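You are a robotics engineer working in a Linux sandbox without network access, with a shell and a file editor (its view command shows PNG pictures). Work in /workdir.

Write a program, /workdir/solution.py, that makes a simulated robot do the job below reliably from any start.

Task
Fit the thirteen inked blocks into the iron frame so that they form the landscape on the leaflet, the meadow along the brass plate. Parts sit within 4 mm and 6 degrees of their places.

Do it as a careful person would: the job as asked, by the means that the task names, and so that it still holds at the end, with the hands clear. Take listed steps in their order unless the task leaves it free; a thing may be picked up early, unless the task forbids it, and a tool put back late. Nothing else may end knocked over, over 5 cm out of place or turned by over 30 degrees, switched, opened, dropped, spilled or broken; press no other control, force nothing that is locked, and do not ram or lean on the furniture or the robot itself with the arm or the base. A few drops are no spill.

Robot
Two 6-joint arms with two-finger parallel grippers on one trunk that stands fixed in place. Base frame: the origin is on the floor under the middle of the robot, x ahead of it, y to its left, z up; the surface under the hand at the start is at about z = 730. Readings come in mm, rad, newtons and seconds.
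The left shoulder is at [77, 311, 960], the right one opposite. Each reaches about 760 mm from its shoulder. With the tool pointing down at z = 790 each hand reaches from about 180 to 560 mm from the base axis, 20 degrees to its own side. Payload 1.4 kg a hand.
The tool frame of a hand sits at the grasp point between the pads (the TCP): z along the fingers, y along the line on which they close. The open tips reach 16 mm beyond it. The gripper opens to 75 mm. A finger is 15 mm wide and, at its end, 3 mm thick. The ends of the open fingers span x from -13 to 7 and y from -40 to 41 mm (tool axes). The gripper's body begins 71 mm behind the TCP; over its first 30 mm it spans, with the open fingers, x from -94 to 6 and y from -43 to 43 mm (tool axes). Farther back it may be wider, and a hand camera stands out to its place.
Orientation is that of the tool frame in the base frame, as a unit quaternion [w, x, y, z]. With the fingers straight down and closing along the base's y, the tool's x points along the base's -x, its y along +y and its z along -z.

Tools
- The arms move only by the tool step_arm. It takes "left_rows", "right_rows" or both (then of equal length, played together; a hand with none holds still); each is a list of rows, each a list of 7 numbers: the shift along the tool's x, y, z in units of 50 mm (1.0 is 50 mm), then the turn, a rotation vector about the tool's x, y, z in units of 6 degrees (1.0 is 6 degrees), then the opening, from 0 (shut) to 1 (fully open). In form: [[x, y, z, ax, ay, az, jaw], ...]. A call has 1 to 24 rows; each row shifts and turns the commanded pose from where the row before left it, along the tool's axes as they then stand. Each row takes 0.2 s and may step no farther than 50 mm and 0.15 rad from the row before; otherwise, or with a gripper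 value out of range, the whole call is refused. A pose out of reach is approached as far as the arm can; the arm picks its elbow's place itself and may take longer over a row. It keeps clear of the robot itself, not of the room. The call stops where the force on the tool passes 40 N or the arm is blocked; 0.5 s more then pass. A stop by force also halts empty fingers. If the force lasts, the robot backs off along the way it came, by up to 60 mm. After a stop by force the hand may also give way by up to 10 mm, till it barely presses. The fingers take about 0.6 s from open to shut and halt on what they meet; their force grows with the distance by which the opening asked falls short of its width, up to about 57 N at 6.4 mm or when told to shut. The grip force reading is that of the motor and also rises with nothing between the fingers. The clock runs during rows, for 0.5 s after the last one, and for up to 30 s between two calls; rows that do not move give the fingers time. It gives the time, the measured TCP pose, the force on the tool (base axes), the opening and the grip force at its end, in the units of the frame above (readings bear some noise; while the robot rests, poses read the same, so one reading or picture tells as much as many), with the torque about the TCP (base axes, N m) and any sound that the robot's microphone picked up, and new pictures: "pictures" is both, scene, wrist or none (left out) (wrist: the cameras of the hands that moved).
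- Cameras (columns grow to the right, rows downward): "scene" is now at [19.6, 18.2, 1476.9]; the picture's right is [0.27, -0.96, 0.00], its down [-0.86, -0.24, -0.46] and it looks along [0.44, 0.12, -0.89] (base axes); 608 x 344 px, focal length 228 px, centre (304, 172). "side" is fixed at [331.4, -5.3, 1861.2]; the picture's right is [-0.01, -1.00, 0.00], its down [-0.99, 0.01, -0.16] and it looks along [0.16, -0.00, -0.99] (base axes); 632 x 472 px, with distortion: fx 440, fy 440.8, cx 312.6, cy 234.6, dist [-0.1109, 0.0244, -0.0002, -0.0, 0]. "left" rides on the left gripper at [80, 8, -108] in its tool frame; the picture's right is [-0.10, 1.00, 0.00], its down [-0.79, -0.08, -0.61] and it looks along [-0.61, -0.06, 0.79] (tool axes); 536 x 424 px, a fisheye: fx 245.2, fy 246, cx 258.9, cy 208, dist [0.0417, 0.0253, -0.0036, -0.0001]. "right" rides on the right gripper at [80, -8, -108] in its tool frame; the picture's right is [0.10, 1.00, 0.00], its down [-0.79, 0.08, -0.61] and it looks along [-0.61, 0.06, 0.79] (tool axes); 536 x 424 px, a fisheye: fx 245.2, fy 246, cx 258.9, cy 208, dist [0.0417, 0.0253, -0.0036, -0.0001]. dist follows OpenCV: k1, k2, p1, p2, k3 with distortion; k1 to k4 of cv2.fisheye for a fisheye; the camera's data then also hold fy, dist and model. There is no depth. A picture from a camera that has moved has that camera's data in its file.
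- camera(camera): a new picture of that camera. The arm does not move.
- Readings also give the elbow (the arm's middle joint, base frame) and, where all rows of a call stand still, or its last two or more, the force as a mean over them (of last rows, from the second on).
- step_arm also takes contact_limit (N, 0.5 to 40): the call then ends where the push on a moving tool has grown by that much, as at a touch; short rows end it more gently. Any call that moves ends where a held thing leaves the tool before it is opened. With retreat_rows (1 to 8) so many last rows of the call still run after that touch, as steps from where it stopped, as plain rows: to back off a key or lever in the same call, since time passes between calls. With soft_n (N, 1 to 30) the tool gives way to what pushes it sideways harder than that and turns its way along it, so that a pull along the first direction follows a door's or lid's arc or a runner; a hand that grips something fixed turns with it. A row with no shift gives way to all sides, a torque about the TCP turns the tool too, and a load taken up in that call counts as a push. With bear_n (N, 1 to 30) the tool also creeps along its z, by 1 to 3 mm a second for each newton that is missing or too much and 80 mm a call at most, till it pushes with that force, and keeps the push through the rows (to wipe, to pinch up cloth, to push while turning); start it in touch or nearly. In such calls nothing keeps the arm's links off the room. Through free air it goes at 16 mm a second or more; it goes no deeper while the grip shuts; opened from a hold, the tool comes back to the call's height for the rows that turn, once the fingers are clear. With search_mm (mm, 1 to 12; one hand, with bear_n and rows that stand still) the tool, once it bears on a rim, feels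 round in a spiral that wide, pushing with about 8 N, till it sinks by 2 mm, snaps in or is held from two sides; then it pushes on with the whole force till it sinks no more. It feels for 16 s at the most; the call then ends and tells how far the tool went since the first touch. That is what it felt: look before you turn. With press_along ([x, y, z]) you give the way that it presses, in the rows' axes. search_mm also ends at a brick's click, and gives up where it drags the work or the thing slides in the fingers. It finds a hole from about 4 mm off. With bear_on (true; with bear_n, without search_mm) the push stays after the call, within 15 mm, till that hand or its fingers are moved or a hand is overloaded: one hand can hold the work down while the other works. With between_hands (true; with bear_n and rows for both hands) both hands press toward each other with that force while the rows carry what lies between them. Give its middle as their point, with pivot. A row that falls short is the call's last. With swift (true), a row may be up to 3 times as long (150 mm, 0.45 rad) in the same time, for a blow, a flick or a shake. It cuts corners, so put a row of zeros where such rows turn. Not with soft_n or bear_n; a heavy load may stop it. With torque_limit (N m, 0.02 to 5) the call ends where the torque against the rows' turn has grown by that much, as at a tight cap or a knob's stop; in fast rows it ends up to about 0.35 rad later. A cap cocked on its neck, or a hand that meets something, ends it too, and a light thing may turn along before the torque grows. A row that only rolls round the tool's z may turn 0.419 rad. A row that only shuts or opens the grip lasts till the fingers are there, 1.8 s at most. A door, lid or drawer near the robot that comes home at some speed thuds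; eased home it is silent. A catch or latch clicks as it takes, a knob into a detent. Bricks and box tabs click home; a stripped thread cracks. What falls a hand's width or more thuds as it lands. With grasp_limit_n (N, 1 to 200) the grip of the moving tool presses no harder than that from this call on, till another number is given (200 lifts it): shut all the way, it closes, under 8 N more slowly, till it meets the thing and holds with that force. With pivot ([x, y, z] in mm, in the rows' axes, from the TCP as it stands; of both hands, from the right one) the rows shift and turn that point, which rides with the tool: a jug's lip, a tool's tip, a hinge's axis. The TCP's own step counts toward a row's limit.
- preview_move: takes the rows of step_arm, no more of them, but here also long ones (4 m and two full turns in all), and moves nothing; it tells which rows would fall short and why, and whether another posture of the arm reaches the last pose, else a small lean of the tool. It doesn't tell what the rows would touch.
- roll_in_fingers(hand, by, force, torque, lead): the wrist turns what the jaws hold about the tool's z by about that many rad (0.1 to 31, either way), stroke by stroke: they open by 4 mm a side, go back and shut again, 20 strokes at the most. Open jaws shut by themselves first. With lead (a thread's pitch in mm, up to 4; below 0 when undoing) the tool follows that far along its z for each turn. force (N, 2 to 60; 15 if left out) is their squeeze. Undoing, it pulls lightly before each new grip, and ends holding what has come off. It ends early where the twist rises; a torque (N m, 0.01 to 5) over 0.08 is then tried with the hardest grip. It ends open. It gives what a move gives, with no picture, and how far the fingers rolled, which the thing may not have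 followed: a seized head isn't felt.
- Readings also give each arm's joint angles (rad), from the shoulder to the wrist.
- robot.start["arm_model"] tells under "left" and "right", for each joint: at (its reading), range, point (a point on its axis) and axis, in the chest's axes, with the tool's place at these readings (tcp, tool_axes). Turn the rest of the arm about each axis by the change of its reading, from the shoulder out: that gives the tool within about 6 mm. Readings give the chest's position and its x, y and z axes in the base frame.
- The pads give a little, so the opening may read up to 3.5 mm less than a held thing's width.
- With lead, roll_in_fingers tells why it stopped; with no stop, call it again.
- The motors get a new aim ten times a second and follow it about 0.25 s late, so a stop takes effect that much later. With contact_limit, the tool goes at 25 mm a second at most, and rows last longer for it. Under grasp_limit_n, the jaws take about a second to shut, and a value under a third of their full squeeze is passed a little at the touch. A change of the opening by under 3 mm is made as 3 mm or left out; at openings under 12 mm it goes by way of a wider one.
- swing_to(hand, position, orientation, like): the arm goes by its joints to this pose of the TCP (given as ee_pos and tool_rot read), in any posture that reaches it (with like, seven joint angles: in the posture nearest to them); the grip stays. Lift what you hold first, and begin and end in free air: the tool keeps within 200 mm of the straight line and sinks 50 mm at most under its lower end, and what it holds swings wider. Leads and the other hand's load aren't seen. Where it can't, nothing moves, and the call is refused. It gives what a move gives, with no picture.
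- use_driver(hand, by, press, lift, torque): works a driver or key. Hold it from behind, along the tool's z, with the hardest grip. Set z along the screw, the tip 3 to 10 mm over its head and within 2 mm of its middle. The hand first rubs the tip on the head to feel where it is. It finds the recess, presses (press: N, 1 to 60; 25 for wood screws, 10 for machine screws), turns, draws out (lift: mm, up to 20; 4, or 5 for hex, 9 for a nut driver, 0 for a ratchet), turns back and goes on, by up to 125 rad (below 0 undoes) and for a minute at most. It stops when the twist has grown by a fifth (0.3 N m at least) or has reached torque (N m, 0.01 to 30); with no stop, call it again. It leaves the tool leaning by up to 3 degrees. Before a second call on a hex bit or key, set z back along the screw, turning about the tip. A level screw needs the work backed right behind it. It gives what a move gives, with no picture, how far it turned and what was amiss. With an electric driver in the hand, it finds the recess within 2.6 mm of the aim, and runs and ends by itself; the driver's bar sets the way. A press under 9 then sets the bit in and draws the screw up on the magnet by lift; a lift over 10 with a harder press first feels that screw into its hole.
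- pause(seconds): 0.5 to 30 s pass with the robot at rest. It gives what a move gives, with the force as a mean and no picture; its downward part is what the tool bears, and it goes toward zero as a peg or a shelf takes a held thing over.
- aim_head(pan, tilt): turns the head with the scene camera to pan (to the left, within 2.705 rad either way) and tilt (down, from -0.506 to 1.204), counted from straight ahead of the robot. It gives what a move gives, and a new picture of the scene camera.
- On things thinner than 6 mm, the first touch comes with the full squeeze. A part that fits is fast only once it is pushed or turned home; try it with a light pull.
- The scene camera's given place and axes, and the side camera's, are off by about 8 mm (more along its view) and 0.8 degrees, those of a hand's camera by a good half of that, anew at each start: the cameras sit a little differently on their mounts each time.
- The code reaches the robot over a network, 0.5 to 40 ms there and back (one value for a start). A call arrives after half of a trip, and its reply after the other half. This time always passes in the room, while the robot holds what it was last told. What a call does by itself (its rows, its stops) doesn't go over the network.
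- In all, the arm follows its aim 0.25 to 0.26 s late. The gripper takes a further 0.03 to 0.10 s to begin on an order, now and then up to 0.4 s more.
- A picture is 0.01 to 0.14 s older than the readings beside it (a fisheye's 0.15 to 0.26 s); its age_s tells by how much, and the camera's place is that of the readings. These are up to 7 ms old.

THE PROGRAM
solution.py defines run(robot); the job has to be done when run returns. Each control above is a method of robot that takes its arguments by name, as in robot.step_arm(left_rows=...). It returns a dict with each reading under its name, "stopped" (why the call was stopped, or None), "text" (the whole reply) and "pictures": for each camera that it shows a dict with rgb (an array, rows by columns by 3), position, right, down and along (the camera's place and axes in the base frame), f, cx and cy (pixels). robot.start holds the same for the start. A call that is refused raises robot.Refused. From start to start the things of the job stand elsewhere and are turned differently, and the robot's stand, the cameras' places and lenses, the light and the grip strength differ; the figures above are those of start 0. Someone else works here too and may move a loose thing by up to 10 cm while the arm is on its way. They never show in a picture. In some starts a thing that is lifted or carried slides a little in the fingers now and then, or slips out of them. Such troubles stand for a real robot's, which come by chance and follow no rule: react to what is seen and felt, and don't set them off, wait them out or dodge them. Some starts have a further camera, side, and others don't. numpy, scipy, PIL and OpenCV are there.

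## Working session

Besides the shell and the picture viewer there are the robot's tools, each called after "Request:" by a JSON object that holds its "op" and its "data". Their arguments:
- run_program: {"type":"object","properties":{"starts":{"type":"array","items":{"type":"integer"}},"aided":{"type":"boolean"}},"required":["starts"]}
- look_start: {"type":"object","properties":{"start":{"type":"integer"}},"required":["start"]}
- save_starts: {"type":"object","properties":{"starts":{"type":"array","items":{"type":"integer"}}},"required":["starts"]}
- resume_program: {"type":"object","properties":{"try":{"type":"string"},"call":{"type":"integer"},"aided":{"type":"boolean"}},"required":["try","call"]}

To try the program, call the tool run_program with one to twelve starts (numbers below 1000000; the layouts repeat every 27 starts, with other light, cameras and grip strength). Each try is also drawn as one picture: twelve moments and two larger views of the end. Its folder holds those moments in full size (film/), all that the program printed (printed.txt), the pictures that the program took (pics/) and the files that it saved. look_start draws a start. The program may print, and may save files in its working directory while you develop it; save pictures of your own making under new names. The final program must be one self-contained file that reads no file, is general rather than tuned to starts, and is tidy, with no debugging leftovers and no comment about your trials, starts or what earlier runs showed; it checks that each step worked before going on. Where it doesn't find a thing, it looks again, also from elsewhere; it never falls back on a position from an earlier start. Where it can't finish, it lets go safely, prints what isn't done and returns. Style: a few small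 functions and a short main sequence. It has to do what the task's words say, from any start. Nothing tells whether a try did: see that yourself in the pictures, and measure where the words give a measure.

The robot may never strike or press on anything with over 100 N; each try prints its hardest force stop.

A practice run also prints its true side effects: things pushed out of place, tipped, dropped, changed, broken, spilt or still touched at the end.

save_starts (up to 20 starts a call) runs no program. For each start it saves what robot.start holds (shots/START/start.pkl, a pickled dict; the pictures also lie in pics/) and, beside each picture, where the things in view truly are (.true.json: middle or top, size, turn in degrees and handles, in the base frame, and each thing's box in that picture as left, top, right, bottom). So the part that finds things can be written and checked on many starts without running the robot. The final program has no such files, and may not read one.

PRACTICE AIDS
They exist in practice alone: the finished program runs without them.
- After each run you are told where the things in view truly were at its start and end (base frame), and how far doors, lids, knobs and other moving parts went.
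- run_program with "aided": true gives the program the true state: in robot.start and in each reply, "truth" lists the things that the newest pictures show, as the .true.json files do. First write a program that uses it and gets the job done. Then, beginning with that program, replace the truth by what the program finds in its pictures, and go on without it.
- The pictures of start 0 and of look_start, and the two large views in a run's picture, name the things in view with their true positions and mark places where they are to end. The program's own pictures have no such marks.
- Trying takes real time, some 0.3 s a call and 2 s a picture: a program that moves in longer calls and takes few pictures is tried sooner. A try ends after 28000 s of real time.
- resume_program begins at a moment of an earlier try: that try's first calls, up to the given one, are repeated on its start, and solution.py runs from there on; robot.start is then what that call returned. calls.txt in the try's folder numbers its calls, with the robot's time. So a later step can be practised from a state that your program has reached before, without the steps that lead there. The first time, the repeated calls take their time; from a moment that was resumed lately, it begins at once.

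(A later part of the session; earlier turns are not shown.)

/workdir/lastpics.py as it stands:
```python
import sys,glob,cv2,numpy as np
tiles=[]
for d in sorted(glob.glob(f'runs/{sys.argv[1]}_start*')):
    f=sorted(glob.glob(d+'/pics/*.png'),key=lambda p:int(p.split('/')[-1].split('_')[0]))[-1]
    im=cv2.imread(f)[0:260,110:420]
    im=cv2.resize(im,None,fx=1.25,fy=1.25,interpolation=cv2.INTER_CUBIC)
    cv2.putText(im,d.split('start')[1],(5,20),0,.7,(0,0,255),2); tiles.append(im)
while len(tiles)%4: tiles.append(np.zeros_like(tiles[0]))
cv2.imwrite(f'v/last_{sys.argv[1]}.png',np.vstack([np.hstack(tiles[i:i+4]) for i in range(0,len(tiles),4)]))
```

View /workdir/v/last_025.png

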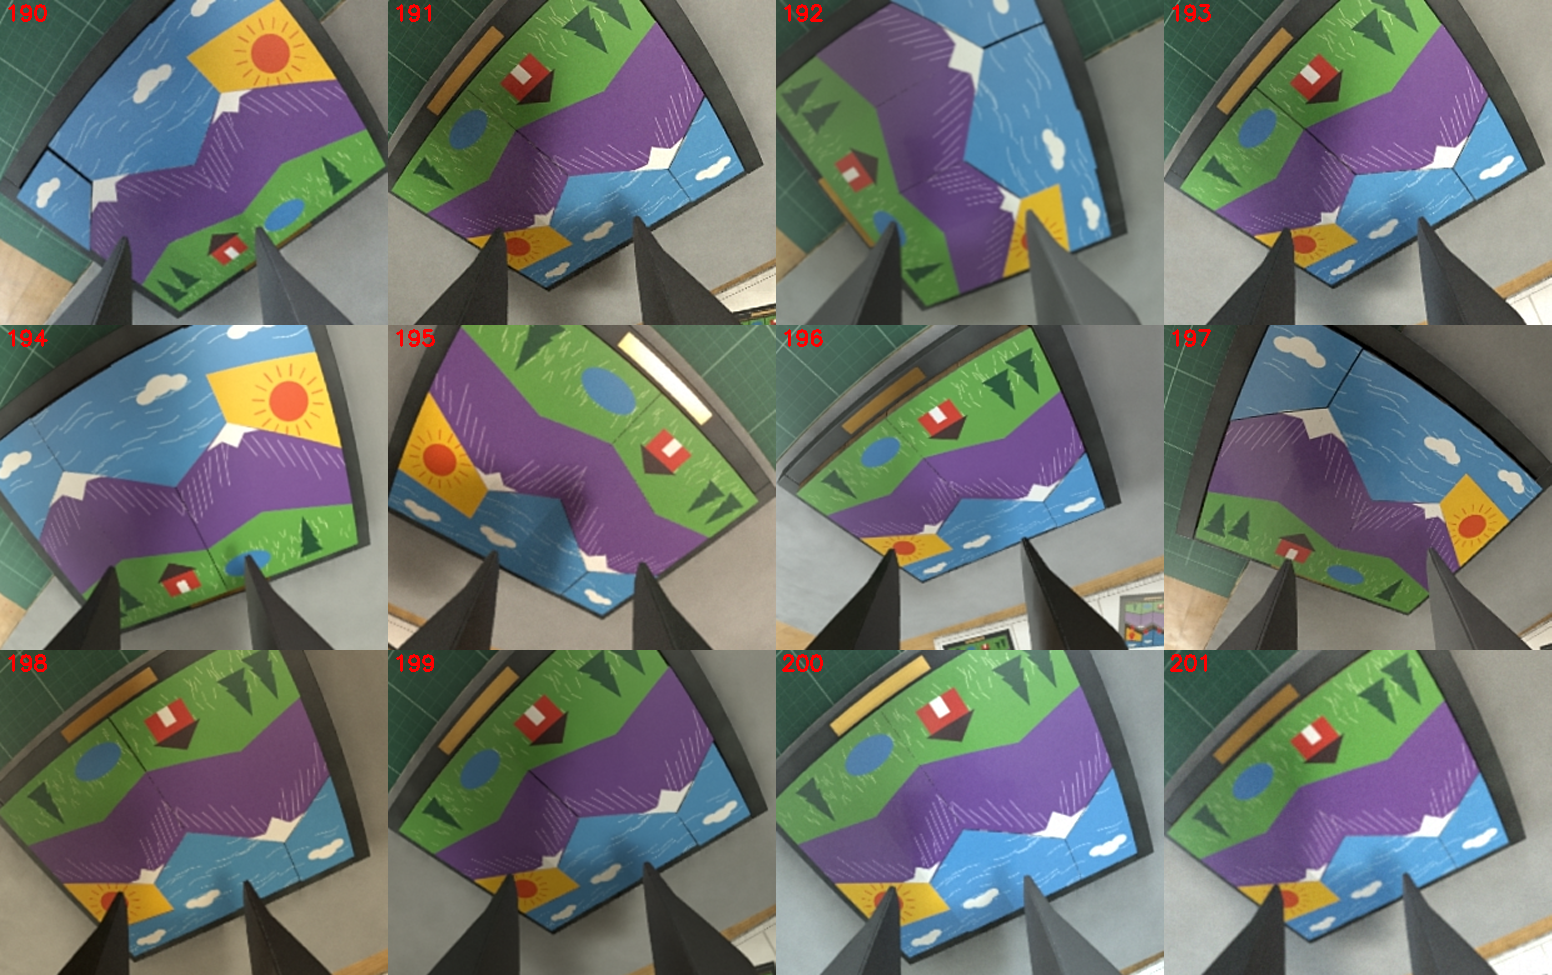

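Request:
{"op": "run_program", "data": {"starts": [202,203,204,205,206,207,208,209,210,211,212,213]}}

```text
start 202: the program ran to its end; ended at 825 s after 590 calls; force stops 0; side effects: none; picture: runs/026_start202/film.png
truly, at the start (base frame, mm): iron frame middle [472.0, 100.0, 746.0], turned -90.0 degrees; meadow block middle [302.0, -194.0, 741.0], turned 155.0 degrees; mountain block middle [391.0, -70.0, 749.0], turned 167.0 degrees; sky block middle [659.0, 293.0, 749.0], turned 14.0 degrees; meadow block middle [528.0, -156.0, 749.0], turned 6.0 degrees; mountain block middle [381.0, 310.0, 749.0], turned 146.0 degrees; sky block middle [651.0, -116.0, 749.0], turned -178.0 degrees; meadow block middle [382.0, -270.0, 749.0], turned 161.0 degrees; mountain block middle [528.0, 444.0, 749.0], turned -95.0 degrees; sky block middle [616.0, -261.0, 749.0], turned -47.0 degrees; meadow block middle [392.0, 449.0, 749.0], turned -22.0 degrees; mountain block middle [528.0, 356.0, 749.0], turned -95.0 degrees; sun block middle [287.0, 180.0, 741.0], turned -86.0 degrees; sky block middle [638.0, -16.0, 749.0], turned -66.0 degrees; gray project board middle [540.0, 100.0, 734.0], turned -90.0 degrees; yellow t-shirt middle [531.0, 597.0, 763.0], its own corners (two of the hem, then the upper outer ends) [[578.0, 580.0, 731.0], [513.0, 585.0, 731.0], [446.0, 580.0, 731.0], [595.0, 635.0, 731.0]], the middle of its top edge [488.0, 594.0, 770.0], 18% lying open
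truly, at the end (base frame, mm): iron frame middle [472.0, 99.0, 746.0], turned -90.0 degrees; meadow block middle [422.0, 169.0, 754.0], turned -90.0 degrees; mountain block middle [474.0, 169.0, 754.0], turned -90.0 degrees; sky block middle [515.0, 169.0, 754.0], turned -91.0 degrees; meadow block middle [422.0, 123.0, 754.0], turned -90.0 degrees; mountain block middle [472.0, 123.0, 754.0], turned -90.0 degrees; sky block middle [509.0, 122.0, 754.0], turned -90.0 degrees; meadow block middle [419.0, 79.0, 754.0], turned -90.0 degrees; mountain block middle [464.0, 79.0, 754.0], turned -90.0 degrees; sky block middle [510.0, 79.0, 754.0], turned -90.0 degrees; meadow block middle [419.0, 34.0, 754.0], turned -90.0 degrees; mountain block middle [461.0, 34.0, 754.0], turned -90.0 degrees; sun block middle [491.0, 34.0, 754.0], turned -90.0 degrees; sky block middle [529.0, 34.0, 754.0], turned -90.0 degrees; yellow t-shirt middle [531.0, 597.0, 763.0], its own corners (two of the hem, then the upper outer ends) [[578.0, 580.0, 731.0], [513.0, 585.0, 731.0], [446.0, 580.0, 731.0], [595.0, 635.0, 731.0]], the middle of its top edge [488.0, 594.0, 770.0], 18% lying open
All thirteen blocks lie in the frame.

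start 203: the program ran to its end; ended at 837 s after 594 calls; force stops 0; side effects: none; picture: runs/026_start203/film.png
truly, at the start (base frame, mm): iron frame middle [472.0, 0.0, 746.0], turned -90.0 degrees; meadow block middle [302.0, -222.0, 741.0], turned -123.0 degrees; mountain block middle [422.0, -168.0, 749.0], turned -94.0 degrees; sky block middle [564.0, 162.0, 749.0], turned 19.0 degrees; meadow block middle [540.0, -268.0, 749.0], turned 119.0 degrees; mountain block middle [266.0, 145.0, 741.0], turned -153.0 degrees; sky block middle [639.0, -312.0, 749.0], turned -112.0 degrees; meadow block middle [218.0, -255.0, 741.0], turned 19.0 degrees; mountain block middle [528.0, 344.0, 749.0], turned -95.0 degrees; sky block middle [545.0, -372.0, 749.0], turned 103.0 degrees; meadow block middle [422.0, 344.0, 749.0], turned -178.0 degrees; mountain block middle [528.0, 256.0, 749.0], turned -95.0 degrees; sun block middle [422.0, 256.0, 749.0], turned -85.0 degrees; sky block middle [646.0, -53.0, 749.0], turned -162.0 degrees; gray project board middle [540.0, 0.0, 734.0], turned -90.0 degrees
truly, at the end (base frame, mm): iron frame middle [472.0, -1.0, 746.0], turned -90.0 degrees; meadow block middle [422.0, 68.0, 754.0], turned -90.0 degrees; mountain block middle [473.0, 68.0, 754.0], turned -90.0 degrees; sky block middle [515.0, 69.0, 754.0], turned -90.0 degrees; meadow block middle [422.0, 22.0, 754.0], turned -90.0 degrees; mountain block middle [472.0, 23.0, 754.0], turned -90.0 degrees; sky block middle [510.0, 22.0, 754.0], turned -90.0 degrees; meadow block middle [419.0, -21.0, 754.0], turned -90.0 degrees; mountain block middle [464.0, -21.0, 754.0], turned -90.0 degrees; sky block middle [510.0, -21.0, 754.0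], turned -90.0 degrees; meadow block middle [419.0, -66.0, 754.0], turned -90.0 degrees; mountain block middle [461.0, -66.0, 754.0], turned -90.0 degrees; sun block middle [491.0, -66.0, 754.0], turned -90.0 degrees; sky block middle [528.0, -66.0, 754.0], turned -90.0 degrees; yellow t-shirt middle [531.0, 497.0, 763.0], its own corners (two of the hem, then the upper outer ends) [[578.0, 480.0, 731.0], [513.0, 485.0, 731.0], [446.0, 480.0, 731.0], [595.0, 535.0, 731.0]], the middle of its top edge [488.0, 494.0, 770.0], 18% lying open
Setback: the right arm stopped: stopped in row 5 (right hand): the held thing left the tool; the commanded pose is now the measured one.
All thirteen blocks lie in the frame.

start 204: the program ran to its end; ended at 784 s after 558 calls; force stops 0; side effects: none; picture: runs/026_start204/film.png
truly, at the start (base frame, mm): iron frame middle [421.0, -3.0, 746.0], turned 179.0 degrees; meadow block middle [311.0, -214.0, 741.0], turned 1.0 degrees; mountain block middle [472.0, -168.0, 749.0], turned -94.0 degrees; sky block middle [635.0, -86.0, 749.0], turned -104.0 degrees; meadow block middle [579.0, -222.0, 749.0], turned 71.0 degrees; mountain block middle [361.0, 223.0, 741.0], turned 18.0 degrees; sky block middle [691.0, -374.0, 749.0], turned 71.0 degrees; meadow block middle [320.0, -296.0, 741.0], turned 113.0 degrees; mountain block middle [578.0, 344.0, 749.0], turned -95.0 degrees; sky block middle [578.0, -359.0, 749.0], turned -23.0 degrees; meadow block middle [332.0, 362.0, 741.0], turned 95.0 degrees; mountain block middle [578.0, 256.0, 749.0], turned -95.0 degrees; sun block middle [472.0, 256.0, 749.0], turned -85.0 degrees; sky block middle [699.0, -205.0, 749.0], turned 106.0 degrees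; gray project board middle [590.0, 0.0, 734.0], turned -90.0 degrees
truly, at the end (base frame, mm): iron frame middle [420.0, -2.0, 746.0], turned 180.0 degrees; meadow block middle [488.0, 47.0, 759.0], turned 180.0 degrees; mountain block middle [488.0, -4.0, 759.0], turned 179.0 degrees; sky block middle [489.0, -44.0, 759.0], turned 179.0 degrees; meadow block middle [443.0, 47.0, 755.0], turned 180.0 degrees; mountain block middle [442.0, -2.0, 755.0], turned 180.0 degrees; sky block middle [442.0, -41.0, 755.0], turned 180.0 degrees; meadow block middle [399.0, 50.0, 752.0], turned 180.0 degrees; mountain block middle [399.0, 6.0, 752.0], turned 180.0 degrees; sky block middle [399.0, -41.0, 752.0], turned 180.0 degrees; meadow block middle [354.0, 50.0, 749.0], turned 180.0 degrees; mountain block middle [354.0, 9.0, 749.0], turned 180.0 degrees; sun block middle [354.0, -22.0, 749.0], turned 180.0 degrees; sky block middle [354.0, -60.0, 749.0], turned 180.0 degrees; yellow t-shirt middle [581.0, 497.0, 763.0], its own corners (two of the hem, then the upper outer ends) [[628.0, 480.0, 731.0], [563.0, 485.0, 731.0], [496.0, 480.0, 731.0], [645.0, 535.0, 731.0]], the middle of its top edge [538.0, 494.0, 770.0], 18% lying open
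All thirteen blocks lie in the frame.

start 205: the program ran to its end; ended at 830 s after 603 calls; force stops 0; side effects: none; picture: runs/026_start205/film.png
truly, at the start (base frame, mm): iron frame middle [489.0, 7.0, 746.0], turned 89.0 degrees; meadow block middle [385.0, -358.0, 749.0], turned 95.0 degrees; mountain block middle [309.0, -205.0, 741.0], turned 57.0 degrees; sky block middle [669.0, -79.0, 749.0], turned -2.0 degrees; meadow block middle [628.0, -242.0, 749.0], turned -41.0 degrees; mountain block middle [422.0, 168.0, 749.0], turned -92.0 degrees; sky block middle [679.0, -374.0, 749.0], turned 145.0 degrees; meadow block middle [422.0, -256.0, 749.0], turned -4.0 degrees; mountain block middle [628.0, 337.0, 749.0], turned -72.0 degrees; sky block middle [520.0, -253.0, 749.0], turned 127.0 degrees; meadow block middle [396.0, 360.0, 749.0], turned 156.0 degrees; mountain block middle [528.0, 256.0, 749.0], turned -95.0 degrees; sun block middle [422.0, 256.0, 749.0], turned -85.0 degrees; sky block middle [533.0, -150.0, 749.0], turned 49.0 degrees; yellow t-shirt middle [531.0, 497.0, 763.0], its own corners (two of the hem, then the upper outer ends) [[578.0, 480.0, 731.0], [513.0, 485.0, 731.0], [446.0, 480.0, 731.0], [595.0, 535.0, 731.0]], the middle of its top edge [488.0, 494.0, 770.0], 18% lying open; gray project board middle [540.0, 0.0, 734.0], turned -90.0 degrees
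truly, at the end (base frame, mm): iron frame middle [490.0, 7.0, 746.0], turned 89.0 degrees; meadow block middle [538.0, -62.0, 754.0], turned 89.0 degrees; mountain block middle [487.0, -61.0, 754.0], turned 89.0 degrees; sky block middle [446.0, -61.0, 754.0], turned 90.0 degrees; meadow block middle [539.0, -17.0, 754.0], turned 89.0 degrees; mountain block middle [489.0, -16.0, 754.0], turned 89.0 degrees; sky block middle [451.0, -15.0, 754.0], turned 89.0 degrees; meadow block middle [542.0, 27.0, 754.0], turned 89.0 degrees; mountain block middle [498.0, 27.0, 754.0], turned 89.0 degrees; sky block middle [451.0, 28.0, 754.0], turned 89.0 degrees; meadow block middle [543.0, 72.0, 754.0], turned 89.0 degrees; mountain block middle [502.0, 73.0, 754.0], turned 89.0 degrees; sun block middle [471.0, 73.0, 754.0], turned 89.0 degrees; sky block middle [433.0, 74.0, 754.0], turned 89.0 degrees; yellow t-shirt middle [531.0, 497.0, 763.0], its own corners (two of the hem, then the upper outer ends) [[578.0, 480.0, 731.0], [513.0, 485.0, 731.0], [446.0, 480.0, 731.0], [595.0, 535.0, 731.0]], the middle of its top edge [488.0, 494.0, 770.0], 18% lying open
Setback: the mountain block 4 does not lie flat in its place.
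All thirteen blocks lie in the frame.

start 206: the program ran to its end; ended at 794 s after 558 calls; force stops 0; side effects: none; picture: runs/026_start206/film.png
truly, at the start (base frame, mm): iron frame middle [404.0, -54.0, 746.0], turned -176.0 degrees; meadow block middle [342.0, -422.0, 741.0], turned 174.0 degrees; mountain block middle [381.0, -208.0, 749.0], turned 11.0 degrees; sky block middle [619.0, -96.0, 749.0], turned 1.0 degrees; meadow block middle [528.0, -306.0, 749.0], turned 6.0 degrees; mountain block middle [422.0, 118.0, 749.0], turned -92.0 degrees; sky block middle [644.0, -321.0, 749.0], turned 54.0 degrees; meadow block middle [322.0, -299.0, 741.0], turned -136.0 degrees; mountain block middle [557.0, 302.0, 749.0], turned 99.0 degrees; sky block middle [511.0, -432.0, 749.0], turned 178.0 degrees; meadow block middle [390.0, 291.0, 749.0], turned -93.0 degrees; mountain block middle [603.0, 204.0, 749.0], turned 29.0 degrees; sun block middle [422.0, 206.0, 749.0], turned -85.0 degrees; sky block middle [511.0, -214.0, 749.0], turned -101.0 degrees; gray project board middle [540.0, -50.0, 734.0], turned -90.0 degrees
truly, at the end (base frame, mm): iron frame middle [404.0, -54.0, 746.0], turned -176.0 degrees; meadow block middle [470.0, 0.0, 754.0], turned -176.0 degrees; mountain block middle [473.0, -51.0, 754.0], turned -177.0 degrees; sky block middle [476.0, -91.0, 754.0], turned -177.0 degrees; meadow block middle [424.0, -3.0, 754.0], turned -176.0 degrees; mountain block middle [427.0, -52.0, 754.0], turned -176.0 degrees; sky block middle [429.0, -90.0, 754.0], turned -176.0 degrees; meadow block middle [380.0, -2.0, 754.0], turned -176.0 degrees; mountain block middle [383.0, -47.0, 754.0], turned -176.0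 degrees; sky block middle [386.0, -93.0, 754.0], turned -176.0 degrees; meadow block middle [335.0, -5.0, 754.0], turned -176.0 degrees; mountain block middle [337.0, -47.0, 754.0], turned -176.0 degrees; sun block middle [339.0, -77.0, 754.0], turned -176.0 degrees; sky block middle [342.0, -115.0, 754.0], turned -176.0 degrees; yellow t-shirt middle [531.0, 447.0, 763.0], its own corners (two of the hem, then the upper outer ends) [[578.0, 430.0, 731.0], [513.0, 435.0, 731.0], [446.0, 430.0, 731.0], [595.0, 485.0, 731.0]], the middle of its top edge [488.0, 444.0, 770.0], 18% lying open
Setback: the left arm stopped: stopped in row 12 (left hand): the held thing left the tool; the commanded pose is now the measured one.
Setback: the meadow block 1 has moved.
Setback: the right arm stopped: stopped in row 5 (right hand): the held thing left the tool; the commanded pose is now the measured one.
All thirteen blocks lie in the frame.

start 207: the program ran to its end; ended at 705 s after 514 calls; force stops 0; side effects: none; picture: runs/026_start207/film.png
truly, at the start (base frame, mm): iron frame middle [425.0, 106.0, 746.0], turned 170.0 degrees; meadow block middle [494.0, -250.0, 749.0], turned -39.0 degrees; mountain block middle [298.0, -62.0, 741.0], turned 77.0 degrees; sky block middle [528.0, 268.0, 749.0], turned -92.0 degrees; meadow block middle [528.0, -156.0, 749.0], turned 6.0 degrees; mountain block middle [232.0, 231.0, 741.0], turned 136.0 degrees; sky block middle [713.0, -204.0, 747.0], turned -167.0 degrees; meadow block middle [422.0, -156.0, 749.0], turned -4.0 degrees; mountain block middle [539.0, 461.0, 749.0], turned -80.0 degrees; sky block middle [602.0, -262.0, 749.0], turned 110.0 degrees; meadow block middle [265.0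, 388.0, 741.0], turned 171.0 degrees; mountain block middle [528.0, 356.0, 749.0], turned -95.0 degrees; sun block middle [422.0, 356.0, 749.0], turned -85.0 degrees; sky block middle [649.0, -6.0, 749.0], turned 130.0 degrees; gray project board middle [540.0, 100.0, 734.0], turned -90.0 degrees
truly, at the end (base frame, mm): iron frame middle [425.0, 106.0, 746.0], turned 170.0 degrees; meadow block middle [502.0, 143.0, 754.0], turned 170.0 degrees; mountain block middle [493.0, 93.0, 754.0], turned 170.0 degrees; sky block middle [486.0, 52.0, 754.0], turned 170.0 degrees; meadow block middle [457.0, 151.0, 754.0], turned 170.0 degrees; mountain block middle [448.0, 103.0, 754.0], turned 170.0 degrees; sky block middle [441.0, 65.0, 754.0], turned 170.0 degrees; meadow block middle [414.0, 162.0, 754.0], turned 170.0 degrees; mountain block middle [406.0, 118.0, 754.0], turned 170.0 degrees; sky block middle [398.0, 71.0, 754.0], turned 170.0 degrees; meadow block middle [369.0, 169.0, 754.0], turned 170.0 degrees; mountain block middle [362.0, 129.0, 754.0], turned 170.0 degrees; sun block middle [357.0, 99.0, 754.0], turned 170.0 degrees; sky block middle [350.0, 62.0, 754.0], turned 170.0 degrees; yellow t-shirt middle [531.0, 597.0, 763.0], its own corners (two of the hem, then the upper outer ends) [[578.0, 580.0, 731.0], [513.0, 585.0, 731.0], [446.0, 580.0, 731.0], [595.0, 635.0, 731.0]], the middle of its top edge [488.0, 594.0, 770.0], 18% lying open
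All thirteen blocks lie in the frame.

start 208: the program ran to its end; ended at 814 s after 584 calls; force stops 0; side effects: none; picture: runs/026_start208/film.png
truly, at the start (base frame, mm): iron frame middle [522.0, 50.0, 746.0], turned -90.0 degrees; meadow block middle [299.0, -207.0, 741.0], turned -99.0 degrees; mountain block middle [472.0, -118.0, 749.0], turned -94.0 degrees; sky block middle [697.0, 268.0, 749.0], turned 86.0 degrees; meadow block middle [645.0, -191.0, 749.0], turned 92.0 degrees; mountain block middle [349.0, 181.0, 741.0], turned -2.0 degrees; sky block middle [724.0, -278.0, 749.0], turned -117.0 degrees; meadow block middle [478.0, -242.0, 749.0], turned -39.0 degrees; mountain block middle [681.0, 357.0, 749.0], turned 80.0 degrees; sky block middle [579.0, -338.0, 747.0], turned -72.0 degrees; meadow block middle [427.0, 404.0, 749.0], turned -136.0 degrees; mountain block middle [578.0, 306.0, 749.0], turned -95.0 degrees; sun block middle [472.0, 306.0, 749.0], turned -85.0 degrees; sky block middle [578.0, -118.0, 749.0], turned 178.0 degrees; gray project board middle [590.0, 50.0, 734.0], turned -90.0 degrees
truly, at the end (base frame, mm): iron frame middle [522.0, 49.0, 746.0], turned -90.0 degrees; meadow block middle [472.0, 119.0, 754.0], turned -90.0 degrees; mountain block middle [523.0, 119.0, 754.0], turned -90.0 degrees; sky block middle [566.0, 119.0, 754.0], turned -89.0 degrees; meadow block middle [472.0, 73.0, 754.0], turned -90.0 degrees; mountain block middle [522.0, 74.0, 754.0], turned -90.0 degrees; sky block middle [559.0, 72.0, 754.0], turned -90.0 degrees; meadow block middle [469.0, 29.0, 754.0], turned -90.0 degrees; mountain block middle [514.0, 29.0, 754.0], turned -90.0 degrees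; sky block middle [560.0, 29.0, 754.0], turned -90.0 degrees; meadow block middle [469.0, -16.0, 754.0], turned -90.0 degrees; mountain block middle [511.0, -16.0, 754.0], turned -90.0 degrees; sun block middle [541.0, -16.0, 754.0], turned -90.0 degrees; sky block middle [578.0, -16.0, 754.0], turned -90.0 degrees; yellow t-shirt middle [581.0, 547.0, 763.0], its own corners (two of the hem, then the upper outer ends) [[628.0, 530.0, 731.0], [563.0, 535.0, 731.0], [496.0, 530.0, 731.0], [645.0, 585.0, 731.0]], the middle of its top edge [538.0, 544.0, 770.0], 18% lying open
Setback: the mountain block 1 is not where it was.
All thirteen blocks lie in the frame.

start 209: the program ran to its end; ended at 919 s after 699 calls; force stops 0; side effects: none; picture: runs/026_start209/film.png
truly, at the start (base frame, mm): iron frame middle [472.0, 100.0, 746.0], turned -90.0 degrees; meadow block middle [441.0, -237.0, 749.0], turned -63.0 degrees; mountain block middle [440.0, -111.0, 749.0], turned -84.0 degrees; sky block middle [656.0, 232.0, 749.0], turned 76.0 degrees; meadow block middle [548.0, -132.0, 749.0], turned 145.0 degrees; mountain block middle [422.0, 268.0, 749.0], turned -92.0 degrees; sky block middle [664.0, -220.0, 749.0], turned -118.0 degrees; meadow block middle [300.0, -171.0, 741.0], turned 180.0 degrees; mountain block middle [624.0, 374.0, 749.0], turned 9.0 degrees; sky block middle [563.0, -252.0, 749.0], turned -158.0 degrees; meadow block middle [367.0, 455.0, 747.0], turned -59.0 degrees; mountain block middle [528.0, 356.0, 749.0], turned -95.0 degrees; sun block middle [422.0, 356.0, 749.0], turned -85.0 degrees; sky block middle [650.0, -18.0, 749.0], turned -122.0 degrees; gray project board middle [540.0, 100.0,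 734.0], turned -90.0 degrees
truly, at the end (base frame, mm): iron frame middle [472.0, 99.0, 746.0], turned -90.0 degrees; meadow block middle [422.0, 168.0, 754.0], turned -90.0 degrees; mountain block middle [473.0, 168.0, 754.0], turned -90.0 degrees; sky block middle [515.0, 168.0, 754.0], turned -90.0 degrees; meadow block middle [422.0, 123.0, 754.0], turned -90.0 degrees; mountain block middle [472.0, 123.0, 754.0], turned -90.0 degrees; sky block middle [510.0, 122.0, 754.0], turned -90.0 degrees; meadow block middle [419.0, 79.0, 754.0], turned -90.0 degrees; mountain block middle [464.0, 79.0, 754.0], turned -90.0 degrees; sky block middle [511.0, 79.0, 754.0], turned -90.0 degrees; meadow block middle [419.0, 33.0, 754.0], turned -90.0 degrees; mountain block middle [461.0, 33.0, 754.0], turned -90.0 degrees; sun block middle [491.0, 33.0, 754.0], turned -90.0 degrees; sky block middle [529.0, 33.0, 754.0], turned -90.0 degrees; yellow t-shirt middle [531.0, 597.0, 763.0], its own corners (two of the hem, then the upper outer ends) [[578.0, 580.0, 731.0], [513.0, 585.0, 731.0], [446.0, 580.0, 731.0], [595.0, 635.0, 731.0]], the middle of its top edge [488.0, 594.0, 770.0], 18% lying open
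Not fitted: meadow block 4.

start 210: the program ran to its end; ended at 763 s after 554 calls; force stops 0; side effects: none; picture: runs/026_start210/film.png
truly, at the start (base frame, mm): iron frame middle [472.0, 100.0, 746.0], turned -90.0 degrees; meadow block middle [398.0, -267.0, 749.0], turned -5.0 degrees; mountain block middle [422.0, -68.0, 749.0], turned -94.0 degrees; sky block middle [625.0, 117.0, 749.0], turned 93.0 degrees; meadow block middle [501.0, -203.0, 749.0], turned 139.0 degrees; mountain block middle [422.0, 268.0, 749.0], turned -92.0 degrees; sky block middle [647.0, -130.0, 749.0], turned 87.0 degrees; meadow block middle [422.0, -156.0, 749.0], turned -4.0 degrees; mountain block middle [528.0, 444.0, 749.0], turned -95.0 degrees; sky block middle [628.0, -261.0, 749.0], turned -119.0 degrees; meadow block middle [370.0, 427.0, 748.0], turned -167.0 degrees; mountain block middle [528.0, 356.0, 749.0], turned -95.0 degrees; sun block middle [422.0, 356.0, 749.0], turned -85.0 degrees; sky block middle [522.0, -87.0, 749.0], turned 86.0 degrees; gray project board middle [540.0, 100.0, 734.0], turned -90.0 degrees
truly, at the end (base frame, mm): iron frame middle [472.0, 99.0, 746.0], turned -90.0 degrees; meadow block middle [422.0, 169.0, 754.0], turned -90.0 degrees; mountain block middle [474.0, 168.0, 754.0], turned -90.0 degrees; sky block middle [515.0, 168.0, 754.0], turned -90.0 degrees; meadow block middle [422.0, 123.0, 754.0], turned -90.0 degrees; mountain block middle [472.0, 123.0, 754.0], turned -90.0 degrees; sky block middle [510.0, 122.0, 754.0], turned -90.0 degrees; meadow block middle [419.0, 79.0, 754.0], turned -90.0 degrees; mountain block middle [464.0, 79.0, 754.0], turned -90.0 degrees; sky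 block middle [510.0, 79.0, 754.0], turned -90.0 degrees; meadow block middle [419.0, 34.0, 754.0], turned -90.0 degrees; mountain block middle [461.0, 34.0, 754.0], turned -90.0 degrees; sun block middle [491.0, 34.0, 754.0], turned -90.0 degrees; sky block middle [530.0, 34.0, 754.0], turned -90.0 degrees; yellow t-shirt middle [531.0, 597.0, 763.0], its own corners (two of the hem, then the upper outer ends) [[578.0, 580.0, 731.0], [513.0, 585.0, 731.0], [446.0, 580.0, 731.0], [595.0, 635.0, 731.0]], the middle of its top edge [488.0, 594.0, 770.0], 18% lying open
Setback: the meadow block 4 has moved.
All thirteen blocks lie in the frame.

start 211: the program ran to its end; ended at 766 s after 544 calls; force stops 0; side effects: none; picture: runs/026_start211/film.png
truly, at the start (base frame, mm): iron frame middle [405.0, 51.0, 746.0], turned 169.0 degrees; meadow block middle [202.0, -220.0, 741.0], turned -160.0 degrees; mountain block middle [382.0, -139.0, 749.0], turned -64.0 degrees; sky block middle [651.0, 91.0, 749.0], turned 145.0 degrees; meadow block middle [528.0, -206.0, 749.0], turned 6.0 degrees; mountain block middle [422.0, 218.0, 749.0], turned -92.0 degrees; sky block middle [707.0, -245.0, 749.0], turned 69.0 degrees; meadow block middle [418.0, -293.0, 749.0], turned 26.0 degrees; mountain block middle [542.0, 414.0, 749.0], turned 1.0 degrees; sky block middle [512.0, -309.0, 749.0], turned 137.0 degrees; meadow block middle [415.0, 381.0, 749.0], turned 26.0 degrees; mountain block middle [528.0, 306.0, 749.0], turned -95.0 degrees; sun block middle [217.0, 191.0, 741.0], turned -38.0 degrees; sky block middle [594.0, -10.0, 749.0], turned -79.0 degrees; yellow t-shirt middle [531.0, 547.0, 763.0], its own corners (two of the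 hem, then the upper outer ends) [[578.0, 530.0, 731.0], [513.0, 535.0, 731.0], [446.0, 530.0, 731.0], [595.0, 585.0, 731.0]], the middle of its top edge [488.0, 544.0, 770.0], 18% lying open
truly, at the end (base frame, mm): iron frame middle [405.0, 51.0, 746.0], turned 169.0 degrees; meadow block middle [482.0, 86.0, 754.0], turned 168.0 degrees; mountain block middle [472.0, 36.0, 754.0], turned 168.0 degrees; sky block middle [465.0, -3.0, 754.0], turned 168.0 degrees; meadow block middle [438.0, 95.0, 754.0], turned 168.0 degrees; mountain block middle [427.0, 47.0, 754.0], turned 168.0 degrees; sky block middle [420.0, 9.0, 754.0], turned 168.0 degrees; meadow block middle [395.0, 107.0, 754.0], turned 169.0 degrees; mountain block middle [386.0, 63.0, 754.0], turned 168.0 degrees; sky block middle [377.0, 18.0, 754.0], turned 168.0 degrees; meadow block middle [351.0, 116.0, 754.0], turned 169.0 degrees; mountain block middle [343.0, 75.0, 754.0], turned 168.0 degrees; sun block middle [337.0, 46.0, 754.0], turned 168.0 degrees; sky block middle [329.0, 9.0, 754.0], turned 168.0 degrees; yellow t-shirt middle [531.0, 547.0, 763.0], its own corners (two of the hem, then the upper outer ends) [[578.0, 530.0, 731.0], [513.0, 535.0, 731.0], [446.0, 530.0, 731.0], [595.0, 585.0, 731.0]], the middle of its top edge [488.0, 544.0, 770.0], 18% lying open
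All thirteen blocks lie in the frame.

start 212: the program ran to its end; ended at 817 s after 573 calls; force stops 0; side effects: none; picture: runs/026_start212/film.png
truly, at the start (base frame, mm): iron frame middle [432.0, 97.0, 746.0], turned 1.0 degrees; meadow block middle [294.0, -139.0, 741.0], turned 12.0 degrees; mountain block middle [422.0, -68.0, 749.0], turned -94.0 degrees; sky block middle [605.0, 10.0, 749.0], turned 24.0 degrees; meadow block middle [528.0, -156.0, 749.0], turned 6.0 degrees; mountain block middle [422.0, 268.0, 749.0], turned -92.0 degrees; sky block middle [668.0, -238.0, 749.0], turned 102.0 degrees; meadow block middle [435.0, -253.0, 749.0], turned -173.0 degrees; mountain block middle [539.0, 453.0, 749.0], turned -52.0 degrees; sky block middle [528.0, -244.0, 749.0], turned -89.0 degrees; meadow block middle [298.0, 398.0, 741.0], turned 145.0 degrees; mountain block middle [528.0, 356.0, 749.0], turned -95.0 degrees; sun block middle [422.0, 356.0, 749.0], turned -85.0 degrees; sky block middle [613.0, -119.0, 749.0], turned 83.0 degrees; gray project board middle [540.0, 100.0, 734.0], turned -90.0 degrees
truly, at the end (base frame, mm): iron frame middle [433.0, 96.0, 746.0], turned 1.0 degrees; meadow block middle [365.0, 45.0, 754.0], turned 1.0 degrees; mountain block middle [363.0, 96.0, 754.0], turned 1.0 degrees; sky block middle [360.0, 137.0, 754.0], turned 1.0 degrees; meadow block middle [410.0, 46.0, 754.0], turned 1.0 degrees; mountain block middle [409.0, 96.0, 754.0], turned 1.0 degrees; sky block middle [408.0, 134.0, 754.0], turned 1.0 degrees; meadow block middle [454.0, 44.0, 754.0], turned 1.0 degrees; mountain block middle [453.0, 89.0, 754.0], turned 1.0 degrees; sky block middle [452.0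, 135.0, 754.0], turned 1.0 degrees; meadow block middle [499.0, 45.0, 754.0], turned 1.0 degrees; mountain block middle [499.0, 87.0, 754.0], turned 1.0 degrees; sun block middle [498.0, 117.0, 754.0], turned 1.0 degrees; sky block middle [497.0, 154.0, 754.0], turned 1.0 degrees; yellow t-shirt middle [531.0, 597.0, 763.0], its own corners (two of the hem, then the upper outer ends) [[578.0, 580.0, 731.0], [513.0, 585.0, 731.0], [446.0, 580.0, 731.0], [595.0, 635.0, 731.0]], the middle of its top edge [488.0, 594.0, 770.0], 18% lying open
All thirteen blocks lie in the frame.

start 213: the program ran to its end; ended at 783 s after 591 calls; force stops 0; side effects: none; picture: runs/026_start213/film.png
truly, at the start (base frame, mm): iron frame middle [446.0, -7.0, 746.0], turned -84.0 degrees; meadow block middle [437.0, -361.0, 749.0], turned -99.0 degrees; mountain block middle [423.0, -204.0, 749.0], turned 143.0 degrees; sky block middle [632.0, 34.0, 749.0], turned 100.0 degrees; meadow block middle [664.0, -364.0, 749.0], turned 49.0 degrees; mountain block middle [422.0, 168.0, 749.0], turned -92.0 degrees; sky block middle [638.0, -216.0, 749.0], turned -148.0 degrees; meadow block middle [287.0, -275.0, 741.0], turned -157.0 degrees; mountain block middle [627.0, 226.0, 749.0], turned 125.0 degrees; sky block middle [528.0, -344.0, 749.0], turned -89.0 degrees; meadow block middle [374.0, 330.0, 749.0], turned -180.0 degrees; mountain block middle [515.0, 352.0, 749.0], turned -104.0 degrees; sun block middle [422.0, 256.0, 749.0], turned -85.0 degrees; sky block middle [593.0, -119.0, 749.0], turned -20.0 degrees; gray project board middle [540.0, 0.0, 734.0], turned -90.0 degrees
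truly, at the end (base frame, mm): iron frame middle [446.0, -8.0, 746.0], turned -84.0 degrees; meadow block middle [389.0, 56.0, 754.0], turned -84.0 degrees; mountain block middle [441.0, 61.0, 754.0], turned -84.0 degrees; sky block middle [482.0, 66.0, 754.0], turned -84.0 degrees; meadow block middle [394.0, 11.0, 754.0], turned -84.0 degrees; mountain block middle [443.0, 15.0, 754.0], turned -84.0 degrees; sky block middle [482.0, 19.0, 754.0], turned -84.0 degrees; meadow block middle [395.0, -33.0, 754.0], turned -84.0 degrees; mountain block middle [440.0, -29.0, 754.0], turned -84.0 degrees; sky block middle [487.0, -24.0, 754.0], turned -84.0 degrees; meadow block middle [400.0, -78.0, 754.0], turned -84.0 degrees; mountain block middle [441.0, -74.0, 754.0], turned -84.0 degrees; sun block middle [472.0, -71.0, 754.0], turned -84.0 degrees; sky block middle [510.0, -67.0, 754.0], turned -84.0 degrees; yellow t-shirt middle [531.0, 497.0, 763.0], its own corners (two of the hem, then the upper outer ends) [[578.0, 480.0, 731.0], [513.0, 485.0, 731.0], [446.0, 480.0, 731.0], [595.0, 535.0, 731.0]], the middle of its top edge [488.0, 494.0, 770.0], 18% lying open
All thirteen blocks lie in the frame.
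```

```bash
cd /workdir && tail -42 runs/026_start209/calls.txt | cut -c1-150; ls runs/026_start209/pics | sort -n | tail -12; python3 lastpics.py 026
```

```text
658 870.7 s camera
659 872.4 s step_arm
660 872.4 s camera
661 874.1 s step_arm
662 874.1 s camera
663 875.8 s step_arm
664 875.8 s camera
665 878.2 s step_arm
666 878.2 s camera
667 879.7 s step_arm
668 879.7 s camera
669 882.0 s step_arm
670 883.5 s step_arm
671 885.0 s step_arm
672 886.3 s step_arm
673 887.8 s step_arm
674 890.0 s step_arm
675 890.0 s camera
676 891.9 s step_arm
677 891.9 s camera
678 893.6 s step_arm
679 893.6 s camera
680 895.4 s step_arm
681 895.4 s camera
682 897.4 s step_arm
683 897.4 s camera
684 899.8 s step_arm
685 899.8 s camera
686 901.2 s step_arm
687 901.2 s camera
688 903.3 s step_arm
689 904.8 s step_arm
690 906.3 s step_arm
691 907.6 s step_arm
692 909.2 s step_arm
693 910.9 s step_arm
694 910.9 s camera
695 912.6 s step_arm
696 912.6 s camera
697 913.5 s swing_to
698 917.9 s step_arm
699 918.6 s swing_to
736_left.json
736_left.png
738_left.json
738_left.png
740_left.json
740_left.png
742_left.json
742_left.png
749_left.json
749_left.png
751_left.json
751_left.png
```

View /workdir/v/last_026.png

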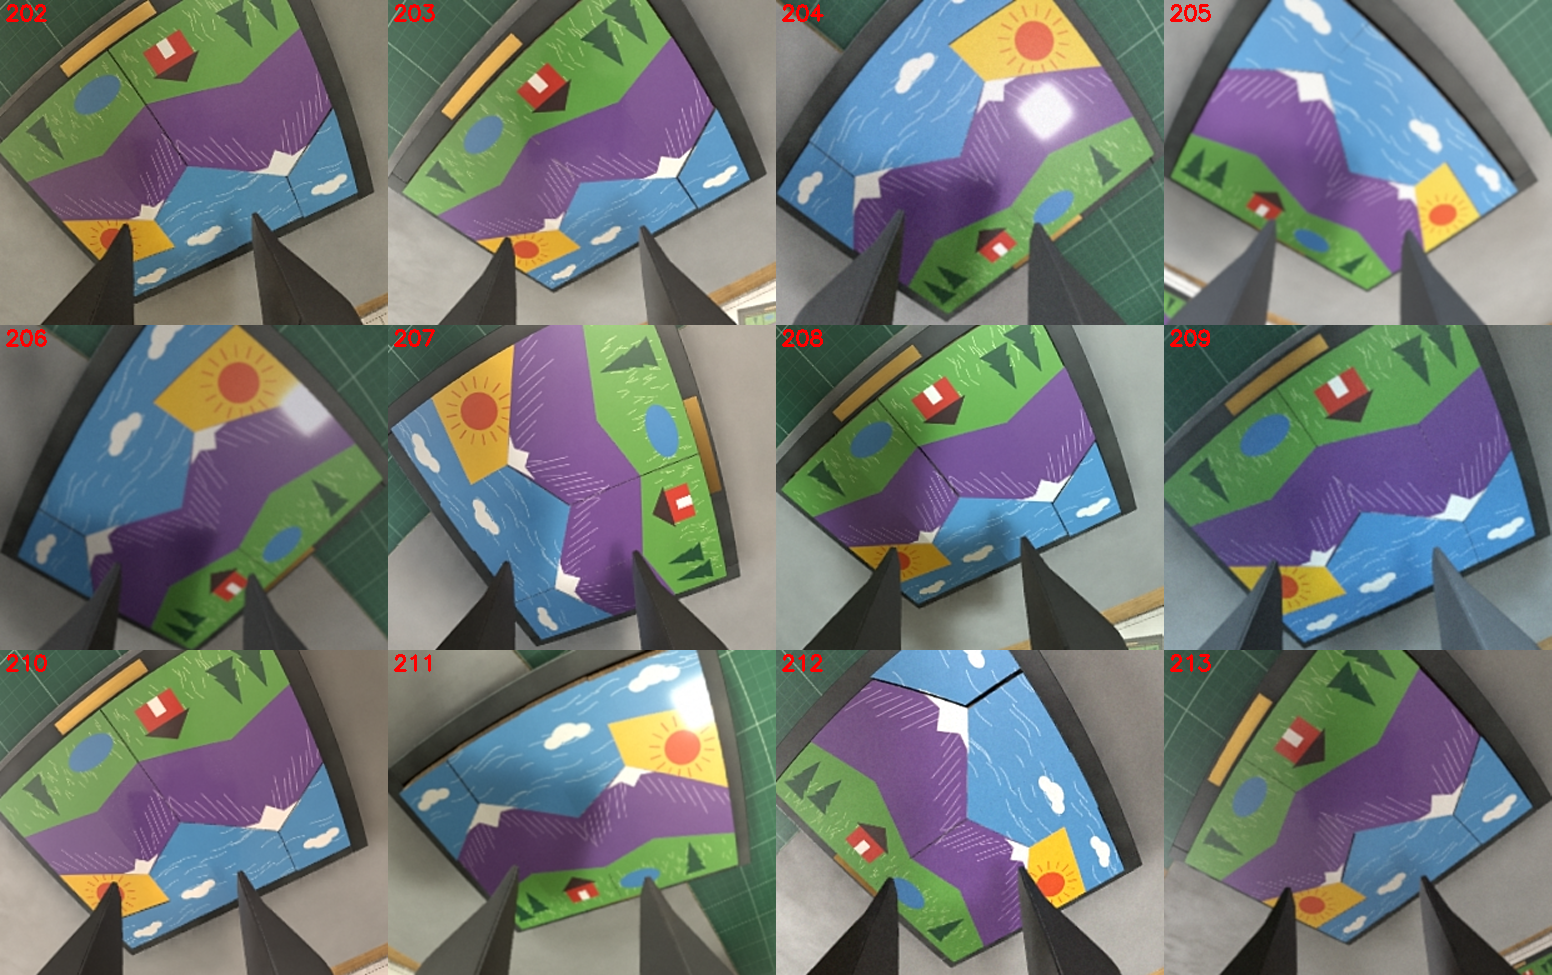

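```bash
cd /workdir && cat > hue1.py <<'EOF'
import cv2,numpy as np,glob,json
import solution as S
f='runs/026_start209/pics/751_left.png'
rgb=cv2.imread(f)[...,::-1].astype(np.float32)
rgb=cv2.GaussianBlur(rgb,(0,0),.6)
h,s,v=cv2.split(cv2.cvtColor(rgb/255,cv2.COLOR_RGB2HSV))
for (x,y) in [(125,135),(135,160),(150,140),(160,120),(200,90),(250,80),(300,40),(120,145)]:
    print(x,y,rgb[y-2:y+3,x-2:x+3].mean((0,1)).round(),h[y-2:y+3,x-2:x+3].mean().round(),s[y-2:y+3,x-2:x+3].mean().round(2))
m=np.zeros(h.shape,bool)
for ink,lo,hi,p in S.INKS:
    if ink=='meadow': m|=(h>lo)&(h<hi)&(s>p)&(v>.14)
im=cv2.imread(f); o=im.copy(); o[m]=(0,0,255)
cv2.imwrite('v/hue209.png',cv2.resize(np.hstack([im,o]),None,fx=1.4,fy=1.4))
EOF
python3 hue1.py
```

```text
125 135 [ 83. 130.  87.] 125.0 0.36
135 160 [ 82.  96. 107.] 201.0 0.28
150 140 [ 82. 133.  82.] 120.0 0.39
160 120 [ 88. 137.  84.] 116.0 0.38
200 90 [ 57. 107. 157.] 210.0 0.64
250 80 [ 87. 152.  80.] 115.0 0.47
300 40 [ 97. 160.  89.] 114.0 0.44
120 145 [ 85. 129.  92.] 130.0 0.34
```

View /workdir/v/hue209.png

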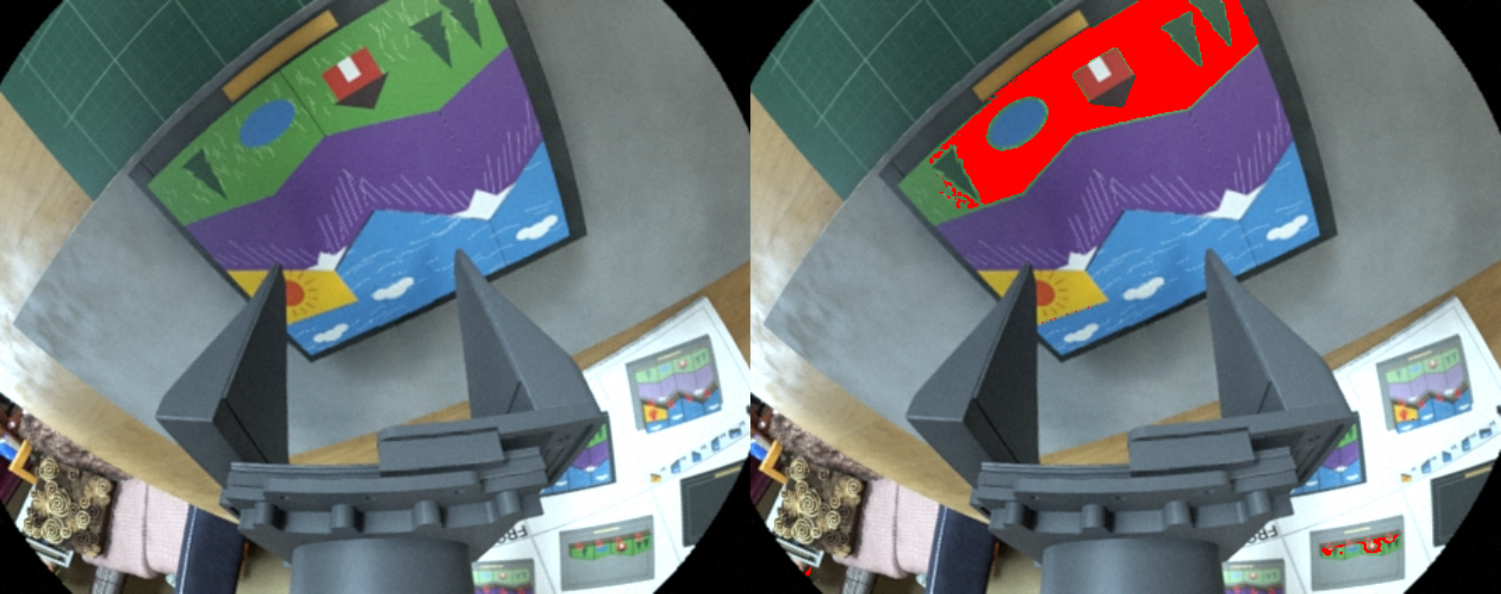

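```bash
cd /workdir && ls runs | sed 's/_.*//' | uniq -c | tr '\n' ' '; echo; for r in 019 020 021 022 024 025 026; do echo $r $(ls runs/${r}_*/pics/*.png 2>/dev/null | wc -l); done; ls shots | wc -l; ls shots | tr '\n' ' '; df -h . | tail -1; cat runs/026_start209/pics/751_left.json | head -c 900; ls runs/026_start209/pics | head -12
```

```text
      1 003       1 004       1 005      12 006       4 007       2 008       1 009       6 010       1 011       1 012       1 013       1 014       6 015       4 016       6 017       6 018       6 019       6 020      12 021      12 022       1 023      10 024      12 025      12 026 
019 1319
020 1402
021 2049
022 1864
024 1667
025 2048
026 1982
27
0 1 10 11 12 13 14 15 16 17 18 19 2 20 21 22 23 24 25 26 3 4 5 6 7 8 9 /dev/vda        252G   17G   65G  21% /
{"position": [417.5, 131.6, 927.9], "right": [0.5174, 0.8557, 0.0036], "down": [0.6866, -0.4177, 0.595], "along": [0.5108, -0.3053, -0.8037], "f": 245.2, "cx": 258.9, "cy": 208.0, "fy": 246.0, "dist": [0.0417, 0.0253, -0.0036, -0.0001], "model": "fisheye", "age_s": 0.199}000_left.json
000_left.png
000_right.json
000_right.png
000_scene.json
000_scene.png
000_side.json
000_side.png
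006_scene.json
006_scene.png
008_left.json
008_left.png
```

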